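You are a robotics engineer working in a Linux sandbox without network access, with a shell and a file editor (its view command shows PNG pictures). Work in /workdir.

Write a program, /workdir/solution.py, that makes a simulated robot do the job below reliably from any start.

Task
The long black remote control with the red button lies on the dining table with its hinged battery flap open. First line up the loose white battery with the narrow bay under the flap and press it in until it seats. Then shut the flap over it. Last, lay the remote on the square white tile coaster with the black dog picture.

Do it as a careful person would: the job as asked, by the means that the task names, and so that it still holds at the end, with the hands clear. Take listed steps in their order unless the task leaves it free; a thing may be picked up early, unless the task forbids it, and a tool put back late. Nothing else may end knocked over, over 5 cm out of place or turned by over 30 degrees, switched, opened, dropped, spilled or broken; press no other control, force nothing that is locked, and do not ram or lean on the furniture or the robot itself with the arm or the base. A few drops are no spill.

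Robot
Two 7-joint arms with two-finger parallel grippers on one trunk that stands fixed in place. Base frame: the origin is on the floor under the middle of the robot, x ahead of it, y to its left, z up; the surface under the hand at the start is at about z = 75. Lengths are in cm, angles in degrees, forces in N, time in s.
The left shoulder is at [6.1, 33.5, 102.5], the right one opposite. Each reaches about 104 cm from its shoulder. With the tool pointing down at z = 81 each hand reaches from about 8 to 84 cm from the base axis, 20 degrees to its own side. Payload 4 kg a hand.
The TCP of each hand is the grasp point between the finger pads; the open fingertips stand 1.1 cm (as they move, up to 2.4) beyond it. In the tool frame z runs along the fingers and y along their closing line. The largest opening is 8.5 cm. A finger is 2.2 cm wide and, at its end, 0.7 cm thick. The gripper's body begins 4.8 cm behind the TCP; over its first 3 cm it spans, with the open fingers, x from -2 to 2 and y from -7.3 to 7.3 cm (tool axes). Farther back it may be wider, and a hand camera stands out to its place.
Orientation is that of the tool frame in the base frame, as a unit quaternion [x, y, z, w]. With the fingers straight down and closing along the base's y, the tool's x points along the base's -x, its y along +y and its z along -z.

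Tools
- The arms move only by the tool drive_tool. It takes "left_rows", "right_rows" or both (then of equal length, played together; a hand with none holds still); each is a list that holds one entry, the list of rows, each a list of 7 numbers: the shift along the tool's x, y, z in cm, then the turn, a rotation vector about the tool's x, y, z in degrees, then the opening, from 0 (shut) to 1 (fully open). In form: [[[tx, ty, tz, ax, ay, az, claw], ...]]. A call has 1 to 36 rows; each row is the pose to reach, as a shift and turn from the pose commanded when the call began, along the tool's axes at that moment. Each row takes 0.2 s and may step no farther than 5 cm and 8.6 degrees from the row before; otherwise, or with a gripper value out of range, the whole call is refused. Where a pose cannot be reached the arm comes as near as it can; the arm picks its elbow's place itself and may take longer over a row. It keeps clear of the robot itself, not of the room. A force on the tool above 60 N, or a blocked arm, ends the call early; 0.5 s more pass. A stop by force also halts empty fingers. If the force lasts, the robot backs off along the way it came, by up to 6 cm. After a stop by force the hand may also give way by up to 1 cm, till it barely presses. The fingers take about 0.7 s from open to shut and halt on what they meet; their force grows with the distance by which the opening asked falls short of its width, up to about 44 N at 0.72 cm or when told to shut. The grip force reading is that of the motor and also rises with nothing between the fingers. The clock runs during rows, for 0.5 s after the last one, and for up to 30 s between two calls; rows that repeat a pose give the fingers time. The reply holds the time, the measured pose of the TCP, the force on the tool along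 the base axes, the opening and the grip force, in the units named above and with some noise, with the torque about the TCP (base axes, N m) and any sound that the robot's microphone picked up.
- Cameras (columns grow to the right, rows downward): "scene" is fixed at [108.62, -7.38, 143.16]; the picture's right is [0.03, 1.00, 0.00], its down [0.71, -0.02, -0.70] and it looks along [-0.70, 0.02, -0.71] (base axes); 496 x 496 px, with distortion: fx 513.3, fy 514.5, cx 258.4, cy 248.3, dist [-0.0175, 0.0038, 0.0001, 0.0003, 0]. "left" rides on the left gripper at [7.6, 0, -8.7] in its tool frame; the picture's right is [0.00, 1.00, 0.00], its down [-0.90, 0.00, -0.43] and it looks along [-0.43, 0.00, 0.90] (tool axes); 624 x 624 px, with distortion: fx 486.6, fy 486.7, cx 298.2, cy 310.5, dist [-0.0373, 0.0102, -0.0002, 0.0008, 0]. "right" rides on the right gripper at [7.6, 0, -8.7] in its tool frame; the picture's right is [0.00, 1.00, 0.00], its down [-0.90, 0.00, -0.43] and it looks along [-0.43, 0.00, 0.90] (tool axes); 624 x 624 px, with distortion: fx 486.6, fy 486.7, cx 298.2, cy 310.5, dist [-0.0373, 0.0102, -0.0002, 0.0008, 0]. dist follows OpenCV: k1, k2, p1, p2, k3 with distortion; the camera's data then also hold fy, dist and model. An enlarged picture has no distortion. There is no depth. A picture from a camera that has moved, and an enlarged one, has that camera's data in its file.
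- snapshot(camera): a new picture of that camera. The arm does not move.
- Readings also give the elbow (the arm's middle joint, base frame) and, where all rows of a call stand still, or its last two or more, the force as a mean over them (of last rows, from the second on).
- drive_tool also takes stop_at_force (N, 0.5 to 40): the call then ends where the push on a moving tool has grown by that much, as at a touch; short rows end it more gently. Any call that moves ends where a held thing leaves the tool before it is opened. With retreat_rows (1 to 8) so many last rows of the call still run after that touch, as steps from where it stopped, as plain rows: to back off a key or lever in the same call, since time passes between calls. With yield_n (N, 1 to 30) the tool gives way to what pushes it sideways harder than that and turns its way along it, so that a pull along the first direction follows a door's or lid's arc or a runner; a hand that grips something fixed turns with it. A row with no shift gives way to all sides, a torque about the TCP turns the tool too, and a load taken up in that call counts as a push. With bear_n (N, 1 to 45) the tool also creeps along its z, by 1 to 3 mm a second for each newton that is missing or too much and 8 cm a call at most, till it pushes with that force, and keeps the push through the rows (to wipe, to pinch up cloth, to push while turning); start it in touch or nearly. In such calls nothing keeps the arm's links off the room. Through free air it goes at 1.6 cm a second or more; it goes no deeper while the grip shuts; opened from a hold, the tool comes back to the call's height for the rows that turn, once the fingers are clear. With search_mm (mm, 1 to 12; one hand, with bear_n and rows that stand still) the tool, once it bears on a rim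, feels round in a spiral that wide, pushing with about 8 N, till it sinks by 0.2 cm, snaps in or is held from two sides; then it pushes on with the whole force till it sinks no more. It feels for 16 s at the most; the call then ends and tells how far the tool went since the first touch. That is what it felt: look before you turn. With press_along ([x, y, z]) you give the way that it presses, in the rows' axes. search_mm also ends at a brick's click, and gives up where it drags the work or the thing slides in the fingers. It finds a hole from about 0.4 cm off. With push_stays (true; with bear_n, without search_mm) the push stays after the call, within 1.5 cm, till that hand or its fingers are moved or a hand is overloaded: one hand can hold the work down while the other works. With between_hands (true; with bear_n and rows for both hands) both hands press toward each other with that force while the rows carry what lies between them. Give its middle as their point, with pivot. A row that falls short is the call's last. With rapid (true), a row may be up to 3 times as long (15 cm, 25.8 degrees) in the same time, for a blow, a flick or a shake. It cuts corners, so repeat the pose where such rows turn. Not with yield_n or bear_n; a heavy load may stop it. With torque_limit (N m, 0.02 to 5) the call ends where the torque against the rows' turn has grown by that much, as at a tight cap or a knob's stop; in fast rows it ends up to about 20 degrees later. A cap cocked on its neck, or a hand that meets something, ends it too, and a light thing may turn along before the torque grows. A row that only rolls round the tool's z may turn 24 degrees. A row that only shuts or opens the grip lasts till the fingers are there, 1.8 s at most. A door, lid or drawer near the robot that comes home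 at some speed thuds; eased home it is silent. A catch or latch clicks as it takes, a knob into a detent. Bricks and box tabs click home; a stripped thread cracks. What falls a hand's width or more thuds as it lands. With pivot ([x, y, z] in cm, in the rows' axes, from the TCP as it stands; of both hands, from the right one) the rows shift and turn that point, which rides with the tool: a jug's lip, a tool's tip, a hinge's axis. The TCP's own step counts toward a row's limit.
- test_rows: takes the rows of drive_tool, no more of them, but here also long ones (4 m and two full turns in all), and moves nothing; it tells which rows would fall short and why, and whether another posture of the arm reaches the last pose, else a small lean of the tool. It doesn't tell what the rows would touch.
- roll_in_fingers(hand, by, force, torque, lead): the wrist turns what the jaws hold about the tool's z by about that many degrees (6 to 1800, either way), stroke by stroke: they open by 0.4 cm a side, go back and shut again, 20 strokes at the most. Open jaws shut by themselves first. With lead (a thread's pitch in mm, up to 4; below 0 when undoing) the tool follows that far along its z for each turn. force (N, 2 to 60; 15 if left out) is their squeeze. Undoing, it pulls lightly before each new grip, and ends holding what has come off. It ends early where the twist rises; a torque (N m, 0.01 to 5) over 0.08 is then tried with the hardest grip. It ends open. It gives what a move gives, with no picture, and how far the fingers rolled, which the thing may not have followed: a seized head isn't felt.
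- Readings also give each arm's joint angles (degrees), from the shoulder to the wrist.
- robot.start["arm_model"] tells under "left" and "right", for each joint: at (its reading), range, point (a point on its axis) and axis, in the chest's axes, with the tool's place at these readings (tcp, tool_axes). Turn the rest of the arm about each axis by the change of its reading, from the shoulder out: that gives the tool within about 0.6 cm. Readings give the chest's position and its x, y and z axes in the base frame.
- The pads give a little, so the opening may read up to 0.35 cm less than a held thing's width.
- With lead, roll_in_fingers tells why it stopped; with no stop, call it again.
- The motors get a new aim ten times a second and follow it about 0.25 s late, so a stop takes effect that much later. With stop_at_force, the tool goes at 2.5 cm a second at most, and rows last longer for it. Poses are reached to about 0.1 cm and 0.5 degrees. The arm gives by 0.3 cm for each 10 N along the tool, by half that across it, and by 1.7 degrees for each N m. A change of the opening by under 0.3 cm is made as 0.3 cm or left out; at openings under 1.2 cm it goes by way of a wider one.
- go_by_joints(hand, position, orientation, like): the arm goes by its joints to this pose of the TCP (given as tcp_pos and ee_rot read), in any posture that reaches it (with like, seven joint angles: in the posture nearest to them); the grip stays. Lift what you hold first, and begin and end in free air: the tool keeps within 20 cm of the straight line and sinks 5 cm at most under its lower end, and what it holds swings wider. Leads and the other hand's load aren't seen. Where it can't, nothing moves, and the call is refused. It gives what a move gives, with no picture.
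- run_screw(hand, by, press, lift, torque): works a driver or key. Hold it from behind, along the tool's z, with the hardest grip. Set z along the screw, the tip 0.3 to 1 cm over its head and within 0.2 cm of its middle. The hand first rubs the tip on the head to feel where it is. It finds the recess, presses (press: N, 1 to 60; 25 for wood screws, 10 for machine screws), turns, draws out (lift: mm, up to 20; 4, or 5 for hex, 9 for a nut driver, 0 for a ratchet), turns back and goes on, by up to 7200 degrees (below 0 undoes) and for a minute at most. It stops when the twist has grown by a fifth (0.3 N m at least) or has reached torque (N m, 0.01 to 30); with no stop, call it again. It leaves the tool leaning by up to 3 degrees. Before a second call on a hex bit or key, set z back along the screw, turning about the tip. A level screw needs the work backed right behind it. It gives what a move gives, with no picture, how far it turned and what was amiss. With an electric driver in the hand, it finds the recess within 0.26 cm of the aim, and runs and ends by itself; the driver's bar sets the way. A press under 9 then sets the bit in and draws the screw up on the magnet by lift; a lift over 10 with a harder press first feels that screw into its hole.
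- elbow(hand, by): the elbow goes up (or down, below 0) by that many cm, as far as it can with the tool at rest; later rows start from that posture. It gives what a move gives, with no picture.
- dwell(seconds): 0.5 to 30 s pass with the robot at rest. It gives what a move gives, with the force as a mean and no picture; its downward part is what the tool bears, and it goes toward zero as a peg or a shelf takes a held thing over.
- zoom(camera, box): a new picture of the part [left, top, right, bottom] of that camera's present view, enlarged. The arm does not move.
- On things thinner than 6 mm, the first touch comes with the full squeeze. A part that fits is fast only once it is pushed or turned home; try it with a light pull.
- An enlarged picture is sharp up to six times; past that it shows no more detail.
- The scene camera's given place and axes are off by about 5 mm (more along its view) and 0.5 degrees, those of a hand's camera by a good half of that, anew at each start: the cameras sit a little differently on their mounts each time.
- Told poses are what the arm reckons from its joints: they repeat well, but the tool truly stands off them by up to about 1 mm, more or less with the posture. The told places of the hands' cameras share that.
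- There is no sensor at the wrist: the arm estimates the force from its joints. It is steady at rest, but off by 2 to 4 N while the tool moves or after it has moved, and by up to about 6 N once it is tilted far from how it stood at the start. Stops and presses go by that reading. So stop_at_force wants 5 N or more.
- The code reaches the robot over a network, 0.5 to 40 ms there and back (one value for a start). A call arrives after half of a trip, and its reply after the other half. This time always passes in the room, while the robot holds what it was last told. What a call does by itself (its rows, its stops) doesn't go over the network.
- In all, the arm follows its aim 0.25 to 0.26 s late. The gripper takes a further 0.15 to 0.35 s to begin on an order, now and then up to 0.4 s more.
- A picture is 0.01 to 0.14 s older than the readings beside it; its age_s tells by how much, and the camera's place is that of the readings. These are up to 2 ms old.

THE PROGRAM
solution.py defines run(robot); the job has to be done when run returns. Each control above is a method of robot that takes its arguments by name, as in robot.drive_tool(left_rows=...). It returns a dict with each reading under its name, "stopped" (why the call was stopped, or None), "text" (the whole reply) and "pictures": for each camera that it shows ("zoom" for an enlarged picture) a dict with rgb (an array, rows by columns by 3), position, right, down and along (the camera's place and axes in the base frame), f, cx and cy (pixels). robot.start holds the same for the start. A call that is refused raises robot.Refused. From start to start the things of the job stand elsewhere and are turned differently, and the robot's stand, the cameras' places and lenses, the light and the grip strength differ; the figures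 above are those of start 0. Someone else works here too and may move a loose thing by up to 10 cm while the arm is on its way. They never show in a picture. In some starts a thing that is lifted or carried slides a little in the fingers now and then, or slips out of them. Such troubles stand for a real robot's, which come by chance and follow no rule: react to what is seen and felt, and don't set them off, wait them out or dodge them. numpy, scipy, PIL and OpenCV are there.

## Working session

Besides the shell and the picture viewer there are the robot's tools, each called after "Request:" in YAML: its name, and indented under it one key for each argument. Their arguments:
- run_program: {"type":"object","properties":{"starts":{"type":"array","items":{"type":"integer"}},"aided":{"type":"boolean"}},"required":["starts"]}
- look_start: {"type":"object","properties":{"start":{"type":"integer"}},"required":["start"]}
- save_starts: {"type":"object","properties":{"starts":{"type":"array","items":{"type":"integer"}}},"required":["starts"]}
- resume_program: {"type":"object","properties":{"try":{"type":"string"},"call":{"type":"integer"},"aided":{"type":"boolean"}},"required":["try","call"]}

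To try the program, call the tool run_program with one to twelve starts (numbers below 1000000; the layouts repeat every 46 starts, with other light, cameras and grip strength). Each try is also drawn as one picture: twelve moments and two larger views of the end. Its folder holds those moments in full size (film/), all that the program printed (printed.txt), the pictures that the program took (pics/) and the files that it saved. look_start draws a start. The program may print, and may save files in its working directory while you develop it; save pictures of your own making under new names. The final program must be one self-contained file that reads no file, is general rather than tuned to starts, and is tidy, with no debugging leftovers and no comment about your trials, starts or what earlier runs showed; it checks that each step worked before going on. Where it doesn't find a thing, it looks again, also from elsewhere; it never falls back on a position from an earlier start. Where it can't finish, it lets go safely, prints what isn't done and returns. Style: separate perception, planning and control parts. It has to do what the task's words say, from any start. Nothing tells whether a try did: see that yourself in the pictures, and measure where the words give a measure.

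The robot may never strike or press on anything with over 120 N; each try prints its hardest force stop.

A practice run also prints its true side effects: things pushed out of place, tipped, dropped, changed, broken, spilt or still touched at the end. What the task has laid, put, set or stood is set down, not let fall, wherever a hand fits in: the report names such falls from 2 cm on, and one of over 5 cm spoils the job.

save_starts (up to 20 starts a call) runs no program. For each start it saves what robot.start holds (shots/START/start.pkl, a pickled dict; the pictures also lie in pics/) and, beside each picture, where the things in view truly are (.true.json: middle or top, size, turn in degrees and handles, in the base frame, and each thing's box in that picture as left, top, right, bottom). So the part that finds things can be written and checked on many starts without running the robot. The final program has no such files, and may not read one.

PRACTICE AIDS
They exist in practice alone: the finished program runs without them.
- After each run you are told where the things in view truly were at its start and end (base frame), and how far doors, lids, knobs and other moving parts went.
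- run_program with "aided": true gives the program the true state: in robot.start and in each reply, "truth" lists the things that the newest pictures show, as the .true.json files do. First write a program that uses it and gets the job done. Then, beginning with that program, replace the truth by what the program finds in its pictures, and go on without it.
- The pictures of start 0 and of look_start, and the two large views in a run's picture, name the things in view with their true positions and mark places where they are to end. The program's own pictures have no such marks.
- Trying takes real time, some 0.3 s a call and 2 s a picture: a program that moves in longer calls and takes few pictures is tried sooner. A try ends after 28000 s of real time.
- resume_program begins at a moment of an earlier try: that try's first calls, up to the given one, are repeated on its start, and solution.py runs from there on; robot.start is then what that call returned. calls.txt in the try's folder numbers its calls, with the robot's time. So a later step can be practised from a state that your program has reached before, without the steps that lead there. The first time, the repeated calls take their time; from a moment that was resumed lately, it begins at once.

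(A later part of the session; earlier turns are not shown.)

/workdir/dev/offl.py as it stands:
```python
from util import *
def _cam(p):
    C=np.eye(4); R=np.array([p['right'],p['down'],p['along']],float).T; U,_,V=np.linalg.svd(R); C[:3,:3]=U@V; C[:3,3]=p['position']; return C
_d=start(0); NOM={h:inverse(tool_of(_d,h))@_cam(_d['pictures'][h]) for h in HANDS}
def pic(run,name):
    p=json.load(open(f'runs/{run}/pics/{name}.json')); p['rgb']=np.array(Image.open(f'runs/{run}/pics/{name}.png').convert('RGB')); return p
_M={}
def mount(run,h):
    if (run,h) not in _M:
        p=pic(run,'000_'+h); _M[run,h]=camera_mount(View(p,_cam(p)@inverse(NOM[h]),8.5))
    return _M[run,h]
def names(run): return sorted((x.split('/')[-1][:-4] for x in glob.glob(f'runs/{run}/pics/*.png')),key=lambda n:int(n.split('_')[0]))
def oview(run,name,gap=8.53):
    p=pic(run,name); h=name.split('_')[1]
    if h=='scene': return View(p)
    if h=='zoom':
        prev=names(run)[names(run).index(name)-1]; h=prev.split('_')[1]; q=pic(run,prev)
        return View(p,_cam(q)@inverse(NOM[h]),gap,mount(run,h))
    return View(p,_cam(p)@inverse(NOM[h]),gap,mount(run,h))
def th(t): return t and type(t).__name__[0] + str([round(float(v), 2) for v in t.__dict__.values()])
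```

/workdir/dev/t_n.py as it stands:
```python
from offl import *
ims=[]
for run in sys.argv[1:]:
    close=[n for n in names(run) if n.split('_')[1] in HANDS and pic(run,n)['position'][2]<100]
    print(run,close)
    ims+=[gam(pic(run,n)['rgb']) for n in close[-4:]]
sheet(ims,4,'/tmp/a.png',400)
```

View /tmp/a.png

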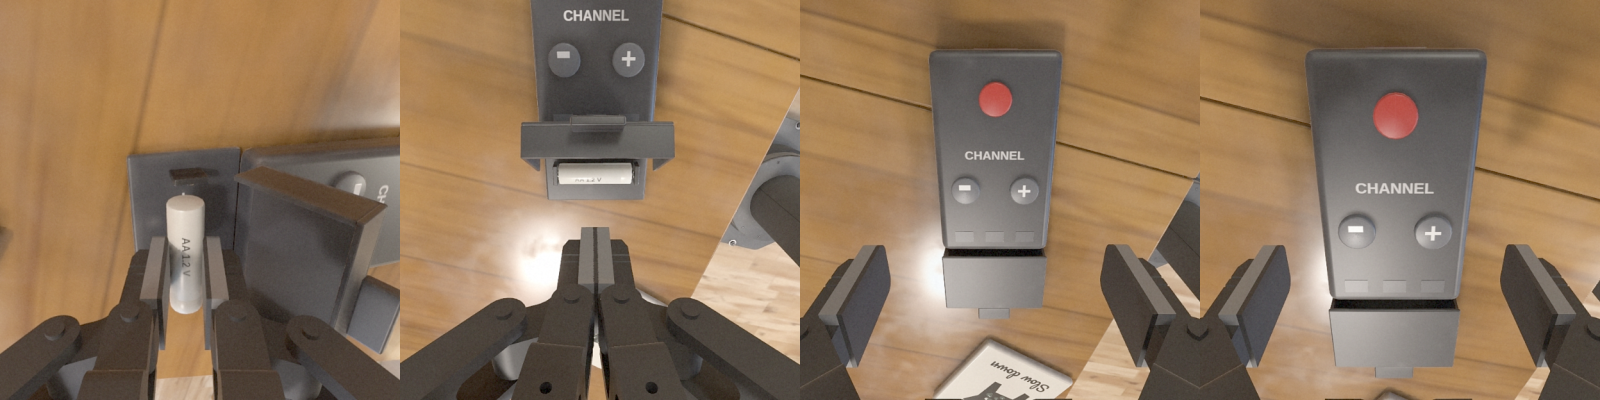

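Request:
run_program:
  starts: [183,184,185,186,187,188,189,190,191,192,193,194]

```text
start 183: the program ran to its end; ended at 376 s after 152 calls; force stops 0; side effects: none; picture: runs/044_start183/film.png
truly, at the start (base frame, cm): remote control middle [62.1, -8.9, 76.0], turned 116.0 degrees; remote control battery flap middle [64.7, -7.7, 80.2], turned to 118.0 degrees (shut 0.0, open 125.0); tile coaster middle [58.1, -33.4, 75.4], turned 49.0 degrees; remote control power button middle [56.5, -11.7, 77.2], slid to -0.0 (shut 0.0, open 0.2); battery middle [68.1, 20.0, 75.7], turned 180.0 degrees; remote control channel down button middle [62.1, -10.9, 77.2], slid to -0.0 (shut 0.0, open 0.2); remote control channel up button middle [60.6, -7.7, 77.2], slid to -0.0 (shut 0.0, open 0.2)
truly, at the end (base frame, cm): remote control middle [58.2, -33.3, 76.8], turned 170.0 degrees; remote control battery flap middle [59.4, -26.3, 77.6], turned to -0.0 degrees (shut 0.0, open 125.0); tile coaster middle [58.1, -33.4, 75.4], turned 49.0 degrees; remote control power button middle [57.1, -39.4, 78.0], slid to -0.0 (shut 0.0, open 0.2); remote control channel up button middle [56.3, -33.8, 78.0], slid to -0.0 (shut 0.0, open 0.2); remote control channel down button middle [59.8, -34.4, 78.0], slid to -0.0 (shut 0.0, open 0.2); battery middle [59.3, -27.0, 76.9], turned 170.0 degrees; candle lid middle [90.0, -20.0, 85.2], turned 180.0 degrees
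truly, parts that move: remote control battery flap turns from 0 (shut) to 125 (open) degrees: 118 at the start, -0 to 118.1 on the way, -0 at the end; remote control power button slides from 0 (shut) to 2 (open) mm: -0 at the start, -0 to -0 on the way, -0 at the end; remote control channel down button slides from 0 (shut) to 2 (open) mm: -0 at the start, -0 to -0 on the way, -0 at the end; remote control channel up button slides from 0 (shut) to 2 (open) mm: -0 at the start, -0 to -0 on the way, -0 at the end; front charger bay slides from 0 (shut) to 0 (open) mm: -0 at the start, -0 to -0 on the way, -0 at the end; back charger bay slides from 0 (shut) to 0 (open) mm: -0 at the start, -0 to -0 on the way, -0 at the end; lighter switch slides from 0 (shut) to 10 (open) mm: 0 at the start, 0 to 0 on the way, 0 at the end
Moving the remote control with the right hand.
Putting the battery into the bay with the left hand.
Shutting the flap with the left hand.
Laying the remote control on the coaster with the right hand.
Done: the battery is seated, the flap is shut and the remote control lies on the coaster.

start 184: the program ran to its end; ended at 342 s after 142 calls; force stops 0; side effects: none; picture: runs/044_start184/film.png
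truly, at the start (base frame, cm): remote control middle [63.8, -4.0, 76.0], turned 32.0 degrees; remote control battery flap middle [65.3, -6.5, 80.2], turned to 118.0 degrees (shut 0.0, open 125.0); tile coaster middle [58.0, -29.5, 75.4], turned -166.0 degrees; battery middle [68.1, 15.0, 75.7], turned 180.0 degrees; remote control power button middle [60.5, 1.3, 77.2], slid to -0.0 (shut 0.0, open 0.2); remote control channel up button middle [64.9, -2.4, 77.2], slid to -0.0 (shut 0.0, open 0.2); remote control channel down button middle [61.9, -4.3, 77.2], slid to -0.0 (shut 0.0, open 0.2)
truly, at the end (base frame, cm): remote control middle [58.2, -29.5, 76.8], turned 170.0 degrees; remote control battery flap middle [59.4, -22.5, 77.6], turned to -0.0 degrees (shut 0.0, open 125.0); tile coaster middle [58.0, -29.5, 75.4], turned -166.0 degrees; remote control power button middle [57.1, -35.7, 78.0], slid to -0.0 (shut 0.0, open 0.2); remote control channel up button middle [56.3, -30.0, 78.0], slid to -0.0 (shut 0.0, open 0.2); remote control channel down button middle [59.8, -30.6, 78.0], slid to -0.0 (shut 0.0, open 0.2); battery middle [59.3, -23.3, 76.9], turned 171.0 degrees; battery tester test button middle [79.6, 53.0, 77.2], slid to -0.0 (shut 0.0, open 0.2); candle lid middle [90.0, -25.0, 85.2], turned 180.0 degrees; battery tester middle [83.0, 53.0, 76.6], turned -90.0 degrees
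truly, parts that move: remote control battery flap turns from 0 (shut) to 125 (open) degrees: 118 at the start, -0 to 125 on the way, -0 at the end; remote control power button slides from 0 (shut) to 2 (open) mm: -0 at the start, -0 to -0 on the way, -0 at the end; remote control channel up button slides from 0 (shut) to 2 (open) mm: -0 at the start, -0 to -0 on the way, -0 at the end; remote control channel down button slides from 0 (shut) to 2 (open) mm: -0 at the start, -0 to -0 on the way, -0 at the end; battery tester test button slides from 0 (shut) to 2 (open) mm: -0 at the start, -0 to -0 on the way, -0 at the end; front charger bay slides from 0 (shut) to 0 (open) mm: -0 at the start, -0 to -0 on the way, -0 at the end; back charger bay slides from 0 (shut) to 0 (open) mm: -0 at the start, -0 to -0 on the way, -0 at the end; lighter switch slides from 0 (shut) to 10 (open) mm: 0 at the start, 0 to 0 on the way, 0 at the end
Moving the remote control with the right hand.
Putting the battery into the bay with the left hand.
Shutting the flap with the right hand.
Laying the remote control on the coaster with the right hand.
Done: the battery is seated, the flap is shut and the remote control lies on the coaster.

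start 185: the program ran to its end; ended at 461 s after 193 calls; force stops 0; side effects: none; picture: runs/044_start185/film.png
truly, at the start (base frame, cm): remote control middle [83.0, 5.9, 76.0], turned 62.0 degrees; remote control battery flap middle [85.5, 4.6, 80.2], turned to 118.0 degrees (shut 0.0, open 125.0); tile coaster middle [59.2, 0.5, 75.4], turned -178.0 degrees; battery middle [68.1, 25.0, 75.7], turned 180.0 degrees; candle lid middle [90.0, -15.0, 85.2], turned 180.0 degrees; remote control power button middle [77.5, 8.9, 77.2], slid to -0.0 (shut 0.0, open 0.2); remote control channel down button middle [81.4, 4.8, 77.2], slid to -0.0 (shut 0.0, open 0.2); front charger bay middle [88.8, 26.7, 78.6], slid to -0.0 (shut 0.0, open 0.0); back charger bay middle [88.8, 22.5, 78.6], slid to -0.0 (shut 0.0, open 0.0); battery charger middle [88.0, 24.2, 76.5], turned -180.0 degrees; jar candle middle [90.0, -15.0, 80.0], turned 180.0 degrees; arc lighter middle [93.3, 35.0, 75.7], turned -90.0 degrees; remote control channel up button middle [83.1, 7.9, 77.2], slid to -0.0 (shut 0.0, open 0.2); candle snuffer middle [90.8, 41.0, 76.6], turned -90.0 degrees
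truly, at the end (base frame, cm): remote control middle [59.0, 0.4, 76.8], turned -170.0 degrees; remote control battery flap middle [57.8, 7.4, 77.6], turned to -0.0 degrees (shut 0.0, open 125.0); tile coaster middle [59.2, 0.5, 75.4], turned -178.0 degrees; battery middle [58.0, 6.6, 76.9], turned -170.0 degrees; remote control power button middle [60.1, -5.8, 78.0], slid to -0.0 (shut 0.0, open 0.2); front charger bay middle [88.8, 26.7, 78.6], slid to -0.0 (shut 0.0, open 0.0)
truly, parts that move: remote control battery flap turns from 0 (shut) to 125 (open) degrees: 118 at the start, -0 to 121.5 on the way, -0 at the end; remote control power button slides from 0 (shut) to 2 (open) mm: -0 at the start, -0 to -0 on the way, -0 at the end; remote control channel down button slides from 0 (shut) to 2 (open) mm: -0 at the start, -0 to -0 on the way, -0 at the end; front charger bay slides from 0 (shut) to 0 (open) mm: -0 at the start, -0 to -0 on the way, -0 at the end; back charger bay slides from 0 (shut) to 0 (open) mm: -0 at the start, -0 to -0 on the way, -0 at the end; remote control channel up button slides from 0 (shut) to 2 (open) mm: -0 at the start, -0 to -0 on the way, -0 at the end; lighter switch slides from 0 (shut) to 10 (open) mm: 0 at the start, 0 to 0 on the way, 0 at the end
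Moving the remote control with the left hand.
Trouble: the thing slipped out of the fingers.
Moving the remote control with the left hand.
Putting the battery into the bay with the left hand.
Shutting the flap with the left hand.
Laying the remote control on the coaster with the left hand.
Trouble: the thing slipped out of the fingers.
Laying the remote control on the coaster with the left hand.
Done: the battery is seated, the flap is shut and the remote control lies on the coaster.

start 186: the program ran to its end; ended at 297 s after 133 calls; force stops 0; side effects: none; picture: runs/044_start186/film.png
truly, at the start (base frame, cm): remote control middle [85.6, 8.0, 76.0], turned -71.0 degrees; remote control battery flap middle [82.8, 7.1, 80.2], turned to 118.0 degrees (shut 0.0, open 125.0); tile coaster middle [57.8, 3.2, 75.4], turned 127.0 degrees; battery middle [68.1, 25.0, 75.7], turned -180.0 degrees; candle lid middle [90.0, -15.0, 85.2], turned -180.0 degrees; jar candle middle [90.0, -15.0, 80.0], turned -180.0 degrees
truly, at the end (base frame, cm): remote control middle [57.9, 3.3, 76.8], turned -170.0 degrees; remote control battery flap middle [56.6, 10.3, 77.6], turned to -0.0 degrees (shut 0.0, open 125.0); tile coaster middle [57.8, 3.2, 75.4], turned 127.0 degrees; battery middle [56.8, 9.6, 76.9], turned -170.0 degrees; remote control power button middle [59.0, -2.8, 78.0], slid to -0.0 (shut 0.0, open 0.2); remote control channel down button middle [59.8, 2.8, 78.0], slid to -0.0 (shut 0.0, open 0.2); remote control channel up button middle [56.3, 2.2, 78.0], slid to -0.0 (shut 0.0, open 0.2); front charger bay middle [88.8, 26.7, 78.6], slid to -0.0 (shut 0.0, open 0.0)
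truly, parts that move: remote control battery flap turns from 0 (shut) to 125 (open) degrees: 118 at the start, -0 to 122.2 on the way, -0 at the end; front charger bay slides from 0 (shut) to 0 (open) mm: -0 at the start, -0 to -0 on the way, -0 at the end; back charger bay slides from 0 (shut) to 0 (open) mm: -0 at the start, -0 to -0 on the way, -0 at the end; remote control channel down button slides from 0 (shut) to 2 (open) mm: -0 at the start, -0 to -0 on the way, -0 at the end; lighter switch slides from 0 (shut) to 10 (open) mm: 0 at the start, 0 to 0 on the way, 0 at the end; remote control channel up button slides from 0 (shut) to 2 (open) mm: -0 at the start, -0 to -0 on the way, -0 at the end; remote control power button slides from 0 (shut) to 2 (open) mm: -0 at the start, -0 to -0 on the way, -0 at the end
Moving the remote control with the left hand.
Putting the battery into the bay with the left hand.
Shutting the flap with the right hand.
Laying the remote control on the coaster with the right hand.
Done: the battery is seated, the flap is shut and the remote control lies on the coaster.

start 187: the program ran to its end; ended at 308 s after 139 calls; force stops 0; side effects: none; picture: runs/044_start187/film.png
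truly, at the start (base frame, cm): remote control middle [91.6, -1.7, 76.0], turned -150.0 degrees; remote control battery flap middle [90.1, 0.8, 80.2], turned to 118.0 degrees (shut 0.0, open 125.0); tile coaster middle [60.5, -34.4, 75.4], turned 86.0 degrees; battery middle [73.1, 20.0, 75.7], turned 180.0 degrees
truly, at the end (base frame, cm): remote control middle [60.8, -34.6, 76.8], turned -160.0 degrees; remote control battery flap middle [58.4, -27.9, 77.6], turned to -0.0 degrees (shut 0.0, open 125.0); tile coaster middle [60.5, -34.4, 75.4], turned 86.0 degrees; remote control channel up button middle [59.4, -36.0, 78.0], slid to -0.0 (shut 0.0, open 0.2); remote control power button middle [62.9, -40.5, 78.0], slid to -0.0 (shut 0.0, open 0.2); remote control channel down button middle [62.8, -34.8, 78.0], slid to -0.0 (shut 0.0, open 0.2); battery middle [58.7, -28.6, 76.9], turned -161.0 degrees
truly, parts that move: remote control battery flap turns from 0 (shut) to 125 (open) degrees: 118 at the start, -0 to 121.2 on the way, -0 at the end; front charger bay slides from 0 (shut) to 0 (open) mm: -0 at the start, -0 to -0 on the way, -0 at the end; back charger bay slides from 0 (shut) to 0 (open) mm: -0 at the start, -0 to -0 on the way, -0 at the end; lighter switch slides from 0 (shut) to 10 (open) mm: 0 at the start, 0 to 0 on the way, 0 at the end; remote control channel up button slides from 0 (shut) to 2 (open) mm: -0 at the start, -0 to -0 on the way, -0 at the end; remote control channel down button slides from 0 (shut) to 2 (open) mm: -0 at the start, -0 to -0 on the way, -0 at the end; remote control power button slides from 0 (shut) to 2 (open) mm: -0 at the start, -0 to -0 on the way, -0 at the end; battery tester test button slides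 from 0 (shut) to 2 (open) mm: -0 at the start, -0 to -0 on the way, -0 at the end
Moving the remote control with the right hand.
Putting the battery into the bay with the left hand.
Pressing the battery home.
Shutting the flap with the right hand.
Laying the remote control on the coaster with the right hand.
Done: the battery is seated, the flap is shut and the remote control lies on the coaster.

start 188: the program ran to its end; ended at 299 s after 131 calls; force stops 0; side effects: none; picture: runs/044_start188/film.png
truly, at the start (base frame, cm): remote control middle [76.7, -9.3, 76.0], turned -35.0 degrees; remote control battery flap middle [75.0, -11.7, 80.2], turned to 118.0 degrees (shut 0.0, open 125.0); tile coaster middle [59.7, -18.3, 75.4], turned 110.0 degrees; battery middle [68.1, 15.0, 75.7], turned 180.0 degrees; remote control channel down button middle [75.7, -7.6, 77.2], slid to -0.0 (shut 0.0, open 0.2); front charger bay middle [88.8, 16.7, 78.6], slid to -0.0 (shut 0.0, open 0.0); remote control power button middle [80.3, -4.2, 77.2], slid to -0.0 (shut 0.0, open 0.2); battery charger middle [88.0, 14.2, 76.5], turned -180.0 degrees; back charger bay middle [88.8, 12.5, 78.6], slid to -0.0 (shut 0.0, open 0.0); remote control channel up button middle [78.6, -9.7, 77.2], slid to -0.0 (shut 0.0, open 0.2); arc lighter middle [93.3, 25.0, 75.7], turned -90.0 degrees; candle snuffer middle [90.8, 31.0, 76.6], turned -90.0 degrees
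truly, at the end (base frame, cm): remote control middle [59.6, -18.4, 76.8], turned -149.0 degrees; remote control battery flap middle [55.9, -12.3, 77.6], turned to -0.0 degrees (shut 0.0, open 125.0); tile coaster middle [59.7, -18.3, 75.4], turned 110.0 degrees; remote control power button middle [62.8, -23.7, 78.0], slid to -0.0 (shut 0.0, open 0.2); remote control channel up button middle [58.5, -20.0, 78.0], slid to -0.0 (shut 0.0, open 0.2); remote control channel down button middle [61.6, -18.2, 78.0], slid to -0.0 (shut 0.0, open 0.2); battery middle [56.3, -12.9, 76.9], turned -149.0 degrees; battery tester test button middle [79.6, 53.0, 77.2], slid to -0.0 (shut 0.0, open 0.2); candle lid middle [90.0, -25.0, 85.2], turned 180.0 degrees; battery tester middle [83.0, 53.0, 76.6], turned -90.0 degrees
truly, parts that move: remote control battery flap turns from 0 (shut) to 125 (open) degrees: 118 at the start, -0 to 124.2 on the way, -0 at the end; remote control channel down button slides from 0 (shut) to 2 (open) mm: -0 at the start, -0 to -0 on the way, -0 at the end; front charger bay slides from 0 (shut) to 0 (open) mm: -0 at the start, -0 to -0 on the way, -0 at the end; remote control power button slides from 0 (shut) to 2 (open) mm: -0 at the start, -0 to -0 on the way, -0 at the end; back charger bay slides from 0 (shut) to 0 (open) mm: -0 at the start, -0 to -0 on the way, -0 at the end; remote control channel up button slides from 0 (shut) to 2 (open) mm: -0 at the start, -0 to -0 on the way, -0 at the end; battery tester test button slides from 0 (shut) to 2 (open) mm: -0 at the start, -0 to -0 on the way, -0 at the end; lighter switch slides from 0 (shut) to 10 (open) mm: 0 at the start, 0 to 0 on the way, 0 at the end
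Moving the remote control with the right hand.
Putting the battery into the bay with the left hand.
Shutting the flap with the right hand.
Laying the remote control on the coaster with the right hand.
Done: the battery is seated, the flap is shut and the remote control lies on the coaster.

start 189: the program ran to its end; ended at 413 s after 161 calls; force stops 0; side effects: none; picture: runs/044_start189/film.png
truly, at the start (base frame, cm): remote control middle [86.3, -4.2, 76.0], turned 141.0 degrees; remote control battery flap middle [88.1, -2.0, 80.2], turned to 118.0 degrees (shut 0.0, open 125.0); tile coaster middle [59.3, -4.2, 75.4], turned -156.0 degrees; battery middle [68.1, 20.0, 75.7], turned -180.0 degrees; remote control power button middle [82.3, -9.1, 77.2], slid to -0.0 (shut 0.0, open 0.2); candle lid middle [90.0, -20.0, 85.2], turned -180.0 degrees; jar candle middle [90.0, -20.0, 80.0], turned -180.0 degrees; remote control channel down button middle [87.1, -6.0, 77.2], slid to -0.0 (shut 0.0, open 0.2)
truly, at the end (base frame, cm): remote control middle [59.3, -4.3, 76.8], turned 180.0 degrees; remote control battery flap middle [59.4, 2.8, 77.6], turned to -0.0 degrees (shut 0.0, open 125.0); tile coaster middle [59.3, -4.2, 75.4], turned -156.0 degrees; remote control power button middle [59.3, -10.6, 78.0], slid to -0.0 (shut 0.0, open 0.2); remote control channel up button middle [57.5, -5.2, 78.0], slid to -0.0 (shut 0.0, open 0.2); remote control channel down button middle [61.1, -5.2, 78.0], slid to -0.0 (shut 0.0, open 0.2); candle lid middle [90.0, -20.0, 85.2], turned -180.0 degrees
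truly, parts that move: remote control battery flap turns from 0 (shut) to 125 (open) degrees: 118 at the start, -0 to 119.2 on the way, -0 at the end; remote control power button slides from 0 (shut) to 2 (open) mm: -0 at the start, -0 to -0 on the way, -0 at the end; remote control channel down button slides from 0 (shut) to 2 (open) mm: -0 at the start, -0 to -0 on the way, -0 at the end; front charger bay slides from 0 (shut) to 0 (open) mm: -0 at the start, -0 to -0 on the way, -0 at the end; back charger bay slides from 0 (shut) to 0 (open) mm: -0 at the start, -0 to -0 on the way, -0 at the end; lighter switch slides from 0 (shut) to 10 (open) mm: 0 at the start, 0 to 0 on the way, 0 at the end; remote control channel up button slides from 0 (shut) to 2 (open) mm: -0 at the start, -0 to -0 on the way, -0 at the end
Moving the remote control with the right hand.
Trouble: the thing slipped out of the fingers.
Moving the remote control with the right hand.
Putting the battery into the bay with the left hand.
Shutting the flap with the right hand.
Laying the remote control on the coaster with the right hand.
Done: the battery is seated, the flap is shut and the remote control lies on the coaster.

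start 190: the program ran to its end; ended at 336 s after 142 calls; force stops 0; side effects: none; picture: runs/044_start190/film.png
truly, at the start (base frame, cm): remote control middle [66.2, 7.9, 76.0], turned -91.0 degrees; remote control battery flap middle [63.3, 7.9, 80.2], turned to 118.0 degrees (shut 0.0, open 125.0); tile coaster middle [66.8, -8.6, 75.4], turned 133.0 degrees; battery middle [68.1, 20.0, 75.7], turned 180.0 degrees; remote control channel up button middle [67.0, 6.1, 77.2], slid to -0.0 (shut 0.0, open 0.2); remote control channel down button middle [67.0, 9.7, 77.2], slid to -0.0 (shut 0.0, open 0.2); remote control power button middle [72.4, 7.8, 77.2], slid to -0.0 (shut 0.0, open 0.2); candle lid middle [90.0, -20.0, 85.2], turned 180.0 degrees; jar candle middle [90.0, -20.0, 80.0], turned 180.0 degrees; front charger bay middle [88.8, 21.7, 78.6], slid to -0.0 (shut 0.0, open 0.0)
truly, at the end (base frame, cm): remote control middle [66.8, -8.5, 76.8], turned 160.0 degrees; remote control battery flap middle [69.2, -1.8, 77.6], turned to -0.0 degrees (shut 0.0, open 125.0); tile coaster middle [66.8, -8.6, 75.4], turned 133.0 degrees; remote control power button middle [64.7, -14.4, 78.0], slid to -0.0 (shut 0.0, open 0.2); remote control channel up button middle [64.9, -8.7, 78.0], slid to -0.0 (shut 0.0, open 0.2); remote control channel down button middle [68.2, -9.9, 78.0], slid to -0.0 (shut 0.0, open 0.2); candle lid middle [90.0, -20.0, 85.2], turned 180.0 degrees; battery tester middle [83.0, 58.0, 76.6], turned -90.0 degrees
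truly, parts that move: remote control battery flap turns from 0 (shut) to 125 (open) degrees: 118 at the start, -0 to 125 on the way, -0 at the end; remote control channel up button slides from 0 (shut) to 2 (open) mm: -0 at the start, -0 to -0 on the way, -0 at the end; remote control channel down button slides from 0 (shut) to 2 (open) mm: -0 at the start, -0 to -0 on the way, -0 at the end; remote control power button slides from 0 (shut) to 2 (open) mm: -0 at the start, -0 to -0 on the way, -0 at the end; front charger bay slides from 0 (shut) to 0 (open) mm: -0 at the start, -0 to -0 on the way, -0 at the end; back charger bay slides from 0 (shut) to 0 (open) mm: -0 at the start, -0 to -0 on the way, -0 at the end; lighter switch slides from 0 (shut) to 10 (open) mm: 0 at the start, 0 to 0 on the way, 0 at the end
Moving the remote control with the left hand.
Putting the battery into the bay with the left hand.
Shutting the flap with the left hand.
Laying the remote control on the coaster with the right hand.
Done: the battery is seated, the flap is shut and the remote control lies on the coaster.

start 191: the program ran to its end; ended at 363 s after 147 calls; force stops 0; side effects: none; picture: runs/044_start191/film.png
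truly, at the start (base frame, cm): remote control middle [71.9, -0.8, 76.0], turned 27.0 degrees; remote control battery flap middle [73.2, -3.3, 80.2], turned to 118.0 degrees (shut 0.0, open 125.0); tile coaster middle [56.8, -28.9, 75.4], turned 18.0 degrees; battery middle [68.1, 15.0, 75.7], turned 180.0 degrees; remote control power button middle [69.1, 4.8, 77.2], slid to -0.0 (shut 0.0, open 0.2); remote control channel down button middle [69.9, -0.8, 77.2], slid to -0.0 (shut 0.0, open 0.2); remote control channel up button middle [73.1, 0.8, 77.2], slid to -0.0 (shut 0.0, open 0.2); candle lid middle [90.0, -25.0, 85.2], turned 180.0 degrees; front charger bay middle [88.8, 16.7, 78.6], slid to -0.0 (shut 0.0, open 0.0); jar candle middle [90.0, -25.0, 80.0], turned 180.0 degrees; battery charger middle [88.0, 14.2, 76.5], turned -180.0 degrees; back charger bay middle [88.8, 12.5, 78.6], slid to -0.0 (shut 0.0, open 0.0)
truly, at the end (base frame, cm): remote control middle [56.8, -28.9, 76.8], turned 180.0 degrees; remote control battery flap middle [56.8, -21.8, 77.6], turned to -0.0 degrees (shut 0.0, open 125.0); tile coaster middle [56.8, -28.9, 75.4], turned 18.0 degrees; remote control power button middle [56.8, -35.2, 78.0], slid to -0.0 (shut 0.0, open 0.2); remote control channel up button middle [55.0, -29.8, 78.0], slid to -0.0 (shut 0.0, open 0.2); remote control channel down button middle [58.6, -29.8, 78.0], slid to -0.0 (shut 0.0, open 0.2); battery middle [56.9, -22.6, 76.9], turned -180.0 degrees; candle lid middle [90.0, -25.0, 85.2], turned 180.0 degrees; battery tester middle [83.0, 53.0, 76.6], turned -90.0 degrees
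truly, parts that move: remote control battery flap turns from 0 (shut) to 125 (open) degrees: 118 at the start, -0 to 118.1 on the way, -0 at the end; remote control power button slides from 0 (shut) to 2 (open) mm: -0 at the start, -0 to -0 on the way, -0 at the end; remote control channel down button slides from 0 (shut) to 2 (open) mm: -0 at the start, -0 to -0 on the way, -0 at the end; remote control channel up button slides from 0 (shut) to 2 (open) mm: -0 at the start, -0 to -0 on the way, -0 at the end; front charger bay slides from 0 (shut) to 0 (open) mm: -0 at the start, -0 to -0 on the way, -0 at the end; back charger bay slides from 0 (shut) to 0 (open) mm: -0 at the start, -0 to -0 on the way, -0 at the end; battery tester test button slides from 0 (shut) to 2 (open) mm: -0 at the start, -0 to -0 on the way, -0 at the end; lighter switch slides from 0 (shut) to 10 (open) mm: 0 at the start, 0 to 0 on the way, 0 at the end
Moving the remote control with the left hand.
Putting the battery into the bay with the left hand.
Shutting the flap with the left hand.
Laying the remote control on the coaster with the right hand.
Done: the battery is seated, the flap is shut and the remote control lies on the coaster.

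start 192: the program ran to its end; ended at 379 s after 153 calls; force stops 0; side effects: none; picture: runs/044_start192/film.png
truly, at the start (base frame, cm): remote control middle [93.8, -7.9, 76.0], turned -103.0 degrees; remote control battery flap middle [91.0, -7.3, 80.2], turned to 118.0 degrees (shut 0.0, open 125.0); tile coaster middle [64.4, -18.2, 75.4], turned 54.0 degrees; battery middle [68.1, 15.0, 75.7], turned 180.0 degrees; candle lid middle [90.0, -25.0, 85.2], turned 180.0 degrees; jar candle middle [90.0, -25.0, 80.0], turned 180.0 degrees
truly, at the end (base frame, cm): remote control middle [64.3, -18.1, 76.8], turned 160.0 degrees; remote control battery flap middle [66.7, -11.4, 77.6], turned to -0.0 degrees (shut 0.0, open 125.0); tile coaster middle [64.4, -18.2, 75.4], turned 54.0 degrees; remote control power button middle [62.2, -24.0, 78.0], slid to -0.0 (shut 0.0, open 0.2); remote control channel up button middle [62.3, -18.3, 78.0], slid to -0.0 (shut 0.0, open 0.2); remote control channel down button middle [65.7, -19.5, 78.0], slid to -0.0 (shut 0.0, open 0.2); battery middle [66.5, -12.1, 76.9], turned 160.0 degrees; candle lid middle [90.0, -25.0, 85.2], turned 180.0 degrees; battery tester middle [83.0, 53.0, 76.6], turned -90.0 degrees
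truly, parts that move: remote control battery flap turns from 0 (shut) to 125 (open) degrees: 118 at the start, -0 to 121.4 on the way, -0 at the end; battery tester test button slides from 0 (shut) to 2 (open) mm: -0 at the start, -0 to -0 on the way, -0 at the end; front charger bay slides from 0 (shut) to 0 (open) mm: -0 at the start, -0 to -0 on the way, -0 at the end; back charger bay slides from 0 (shut) to 0 (open) mm: -0 at the start, -0 to -0 on the way, -0 at the end; lighter switch slides from 0 (shut) to 10 (open) mm: 0 at the start, 0 to 0 on the way, 0 at the end; remote control channel down button slides from 0 (shut) to 2 (open) mm: -0 at the start, -0 to -0 on the way, -0 at the end; remote control channel up button slides from 0 (shut) to 2 (open) mm: -0 at the start, -0 to -0 on the way, -0 at the end; remote control power button slides from 0 (shut) to 2 (open) mm: -0 at the start, -0 to -0 on the way, -0 at the end
Moving the remote control with the left hand.
Putting the battery into the bay with the left hand.
Shutting the flap with the left hand.
Laying the remote control on the coaster with the right hand.
Done: the battery is seated, the flap is shut and the remote control lies on the coaster.

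start 193: the program ran to its end; ended at 353 s after 136 calls; force stops 0; side effects: none; picture: runs/044_start193/film.png
truly, at the start (base frame, cm): remote control middle [59.0, -3.5, 76.0], turned 146.0 degrees; remote control battery flap middle [60.6, -1.1, 80.2], turned to 118.0 degrees (shut 0.0, open 125.0); tile coaster middle [56.1, -37.4, 75.4], turned 30.0 degrees; remote control power button middle [55.6, -8.7, 77.2], slid to -0.0 (shut 0.0, open 0.2); battery middle [68.1, 20.0, 75.7], turned 180.0 degrees; remote control channel down button middle [60.1, -5.2, 77.2], slid to -0.0 (shut 0.0, open 0.2); remote control channel up button middle [57.1, -3.2, 77.2], slid to -0.0 (shut 0.0, open 0.2)
truly, at the end (base frame, cm): remote control middle [56.1, -37.6, 76.8], turned 160.0 degrees; remote control battery flap middle [58.5, -30.9, 77.6], turned to -0.0 degrees (shut 0.0, open 125.0); tile coaster middle [56.1, -37.4, 75.4], turned 30.0 degrees; remote control channel up button middle [54.1, -37.8, 78.0], slid to -0.0 (shut 0.0, open 0.2); remote control channel down button middle [57.5, -39.0, 78.0], slid to -0.0 (shut 0.0, open 0.2); remote control power button middle [54.0, -43.5, 78.0], slid to -0.0 (shut 0.0, open 0.2); battery middle [58.3, -31.6, 76.9], turned 160.0 degrees; candle lid middle [90.0, -20.0, 85.2], turned 180.0 degrees
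truly, parts that move: remote control battery flap turns from 0 (shut) to 125 (open) degrees: 118 at the start, -0 to 118.1 on the way, -0 at the end; remote control power button slides from 0 (shut) to 2 (open) mm: -0 at the start, -0 to -0 on the way, -0 at the end; remote control channel down button slides from 0 (shut) to 2 (open) mm: -0 at the start, -0 to -0 on the way, -0 at the end; remote control channel up button slides from 0 (shut) to 2 (open) mm: -0 at the start, -0 to -0 on the way, -0 at the end; front charger bay slides from 0 (shut) to 0 (open) mm: -0 at the start, -0 to -0 on the way, -0 at the end; back charger bay slides from 0 (shut) to 0 (open) mm: -0 at the start, -0 to -0 on the way, -0 at the end; lighter switch slides from 0 (shut) to 10 (open) mm: 0 at the start, 0 to 0 on the way, 0 at the end
Putting the battery into the bay with the left hand.
Shutting the flap with the left hand.
Laying the remote control on the coaster with the right hand.
Done: the battery is seated, the flap is shut and the remote control lies on the coaster.

start 194: the program ran to its end; ended at 358 s after 149 calls; force stops 0; side effects: none; picture: runs/044_start194/film.png
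truly, at the start (base frame, cm): remote control middle [83.0, 5.3, 76.0], turned -92.0 degrees; remote control battery flap middle [80.1, 5.4, 80.2], turned to 118.0 degrees (shut 0.0, open 125.0); tile coaster middle [56.3, -39.0, 75.4], turned -89.0 degrees; battery middle [68.1, 20.0, 75.7], turned -180.0 degrees; candle lid middle [90.0, -20.0, 85.2], turned -180.0 degrees
truly, at the end (base frame, cm): remote control middle [56.3, -39.1, 76.8], turned 160.0 degrees; remote control battery flap middle [58.7, -32.4, 77.6], turned to -0.0 degrees (shut 0.0, open 125.0); tile coaster middle [56.3, -39.0, 75.4], turned -89.0 degrees; remote control channel up button middle [54.3, -39.3, 78.0], slid to -0.0 (shut 0.0, open 0.2); remote control channel down button middle [57.7, -40.5, 78.0], slid to -0.0 (shut 0.0, open 0.2); remote control power button middle [54.2, -45.0, 78.0], slid to -0.0 (shut 0.0, open 0.2); battery middle [58.5, -33.2, 76.9], turned 161.0 degrees; candle lid middle [90.0, -20.0, 85.2], turned -180.0 degrees; battery tester middle [83.0, 58.0, 76.6], turned -90.0 degrees
truly, parts that move: remote control battery flap turns from 0 (shut) to 125 (open) degrees: 118 at the start, -0 to 119.1 on the way, -0 at the end; front charger bay slides from 0 (shut) to 0 (open) mm: -0 at the start, -0 to -0 on the way, -0 at the end; back charger bay slides from 0 (shut) to 0 (open) mm: -0 at the start, -0 to -0 on the way, -0 at the end; remote control channel down button slides from 0 (shut) to 2 (open) mm: -0 at the start, -0 to -0 on the way, -0 at the end; remote control channel up button slides from 0 (shut) to 2 (open) mm: -0 at the start, -0 to -0 on the way, -0 at the end; lighter switch slides from 0 (shut) to 10 (open) mm: 0 at the start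, 0 to 0 on the way, 0 at the end; remote control power button slides from 0 (shut) to 2 (open) mm: -0 at the start, -0 to -0 on the way, -0 at the end
Moving the remote control with the left hand.
Putting the battery into the bay with the left hand.
Shutting the flap with the right hand.
Laying the remote control on the coaster with the right hand.
Done: the battery is seated, the flap is shut and the remote control lies on the coaster.
```

```bash
cd /workdir; PYTHONPATH=dev:$PYTHONPATH python3 dev/t_n.py 044_start189 044_start190
```

```text
044_start189 ['023_left', '033_right', '036_right', '064_right', '066_right', '096_left', '098_left', '109_left', '111_left', '137_right', '163_right', '165_right']
044_start190 ['023_left', '032_left', '034_left', '069_left', '071_left', '081_left', '083_left', '118_left', '151_right', '153_right']
```

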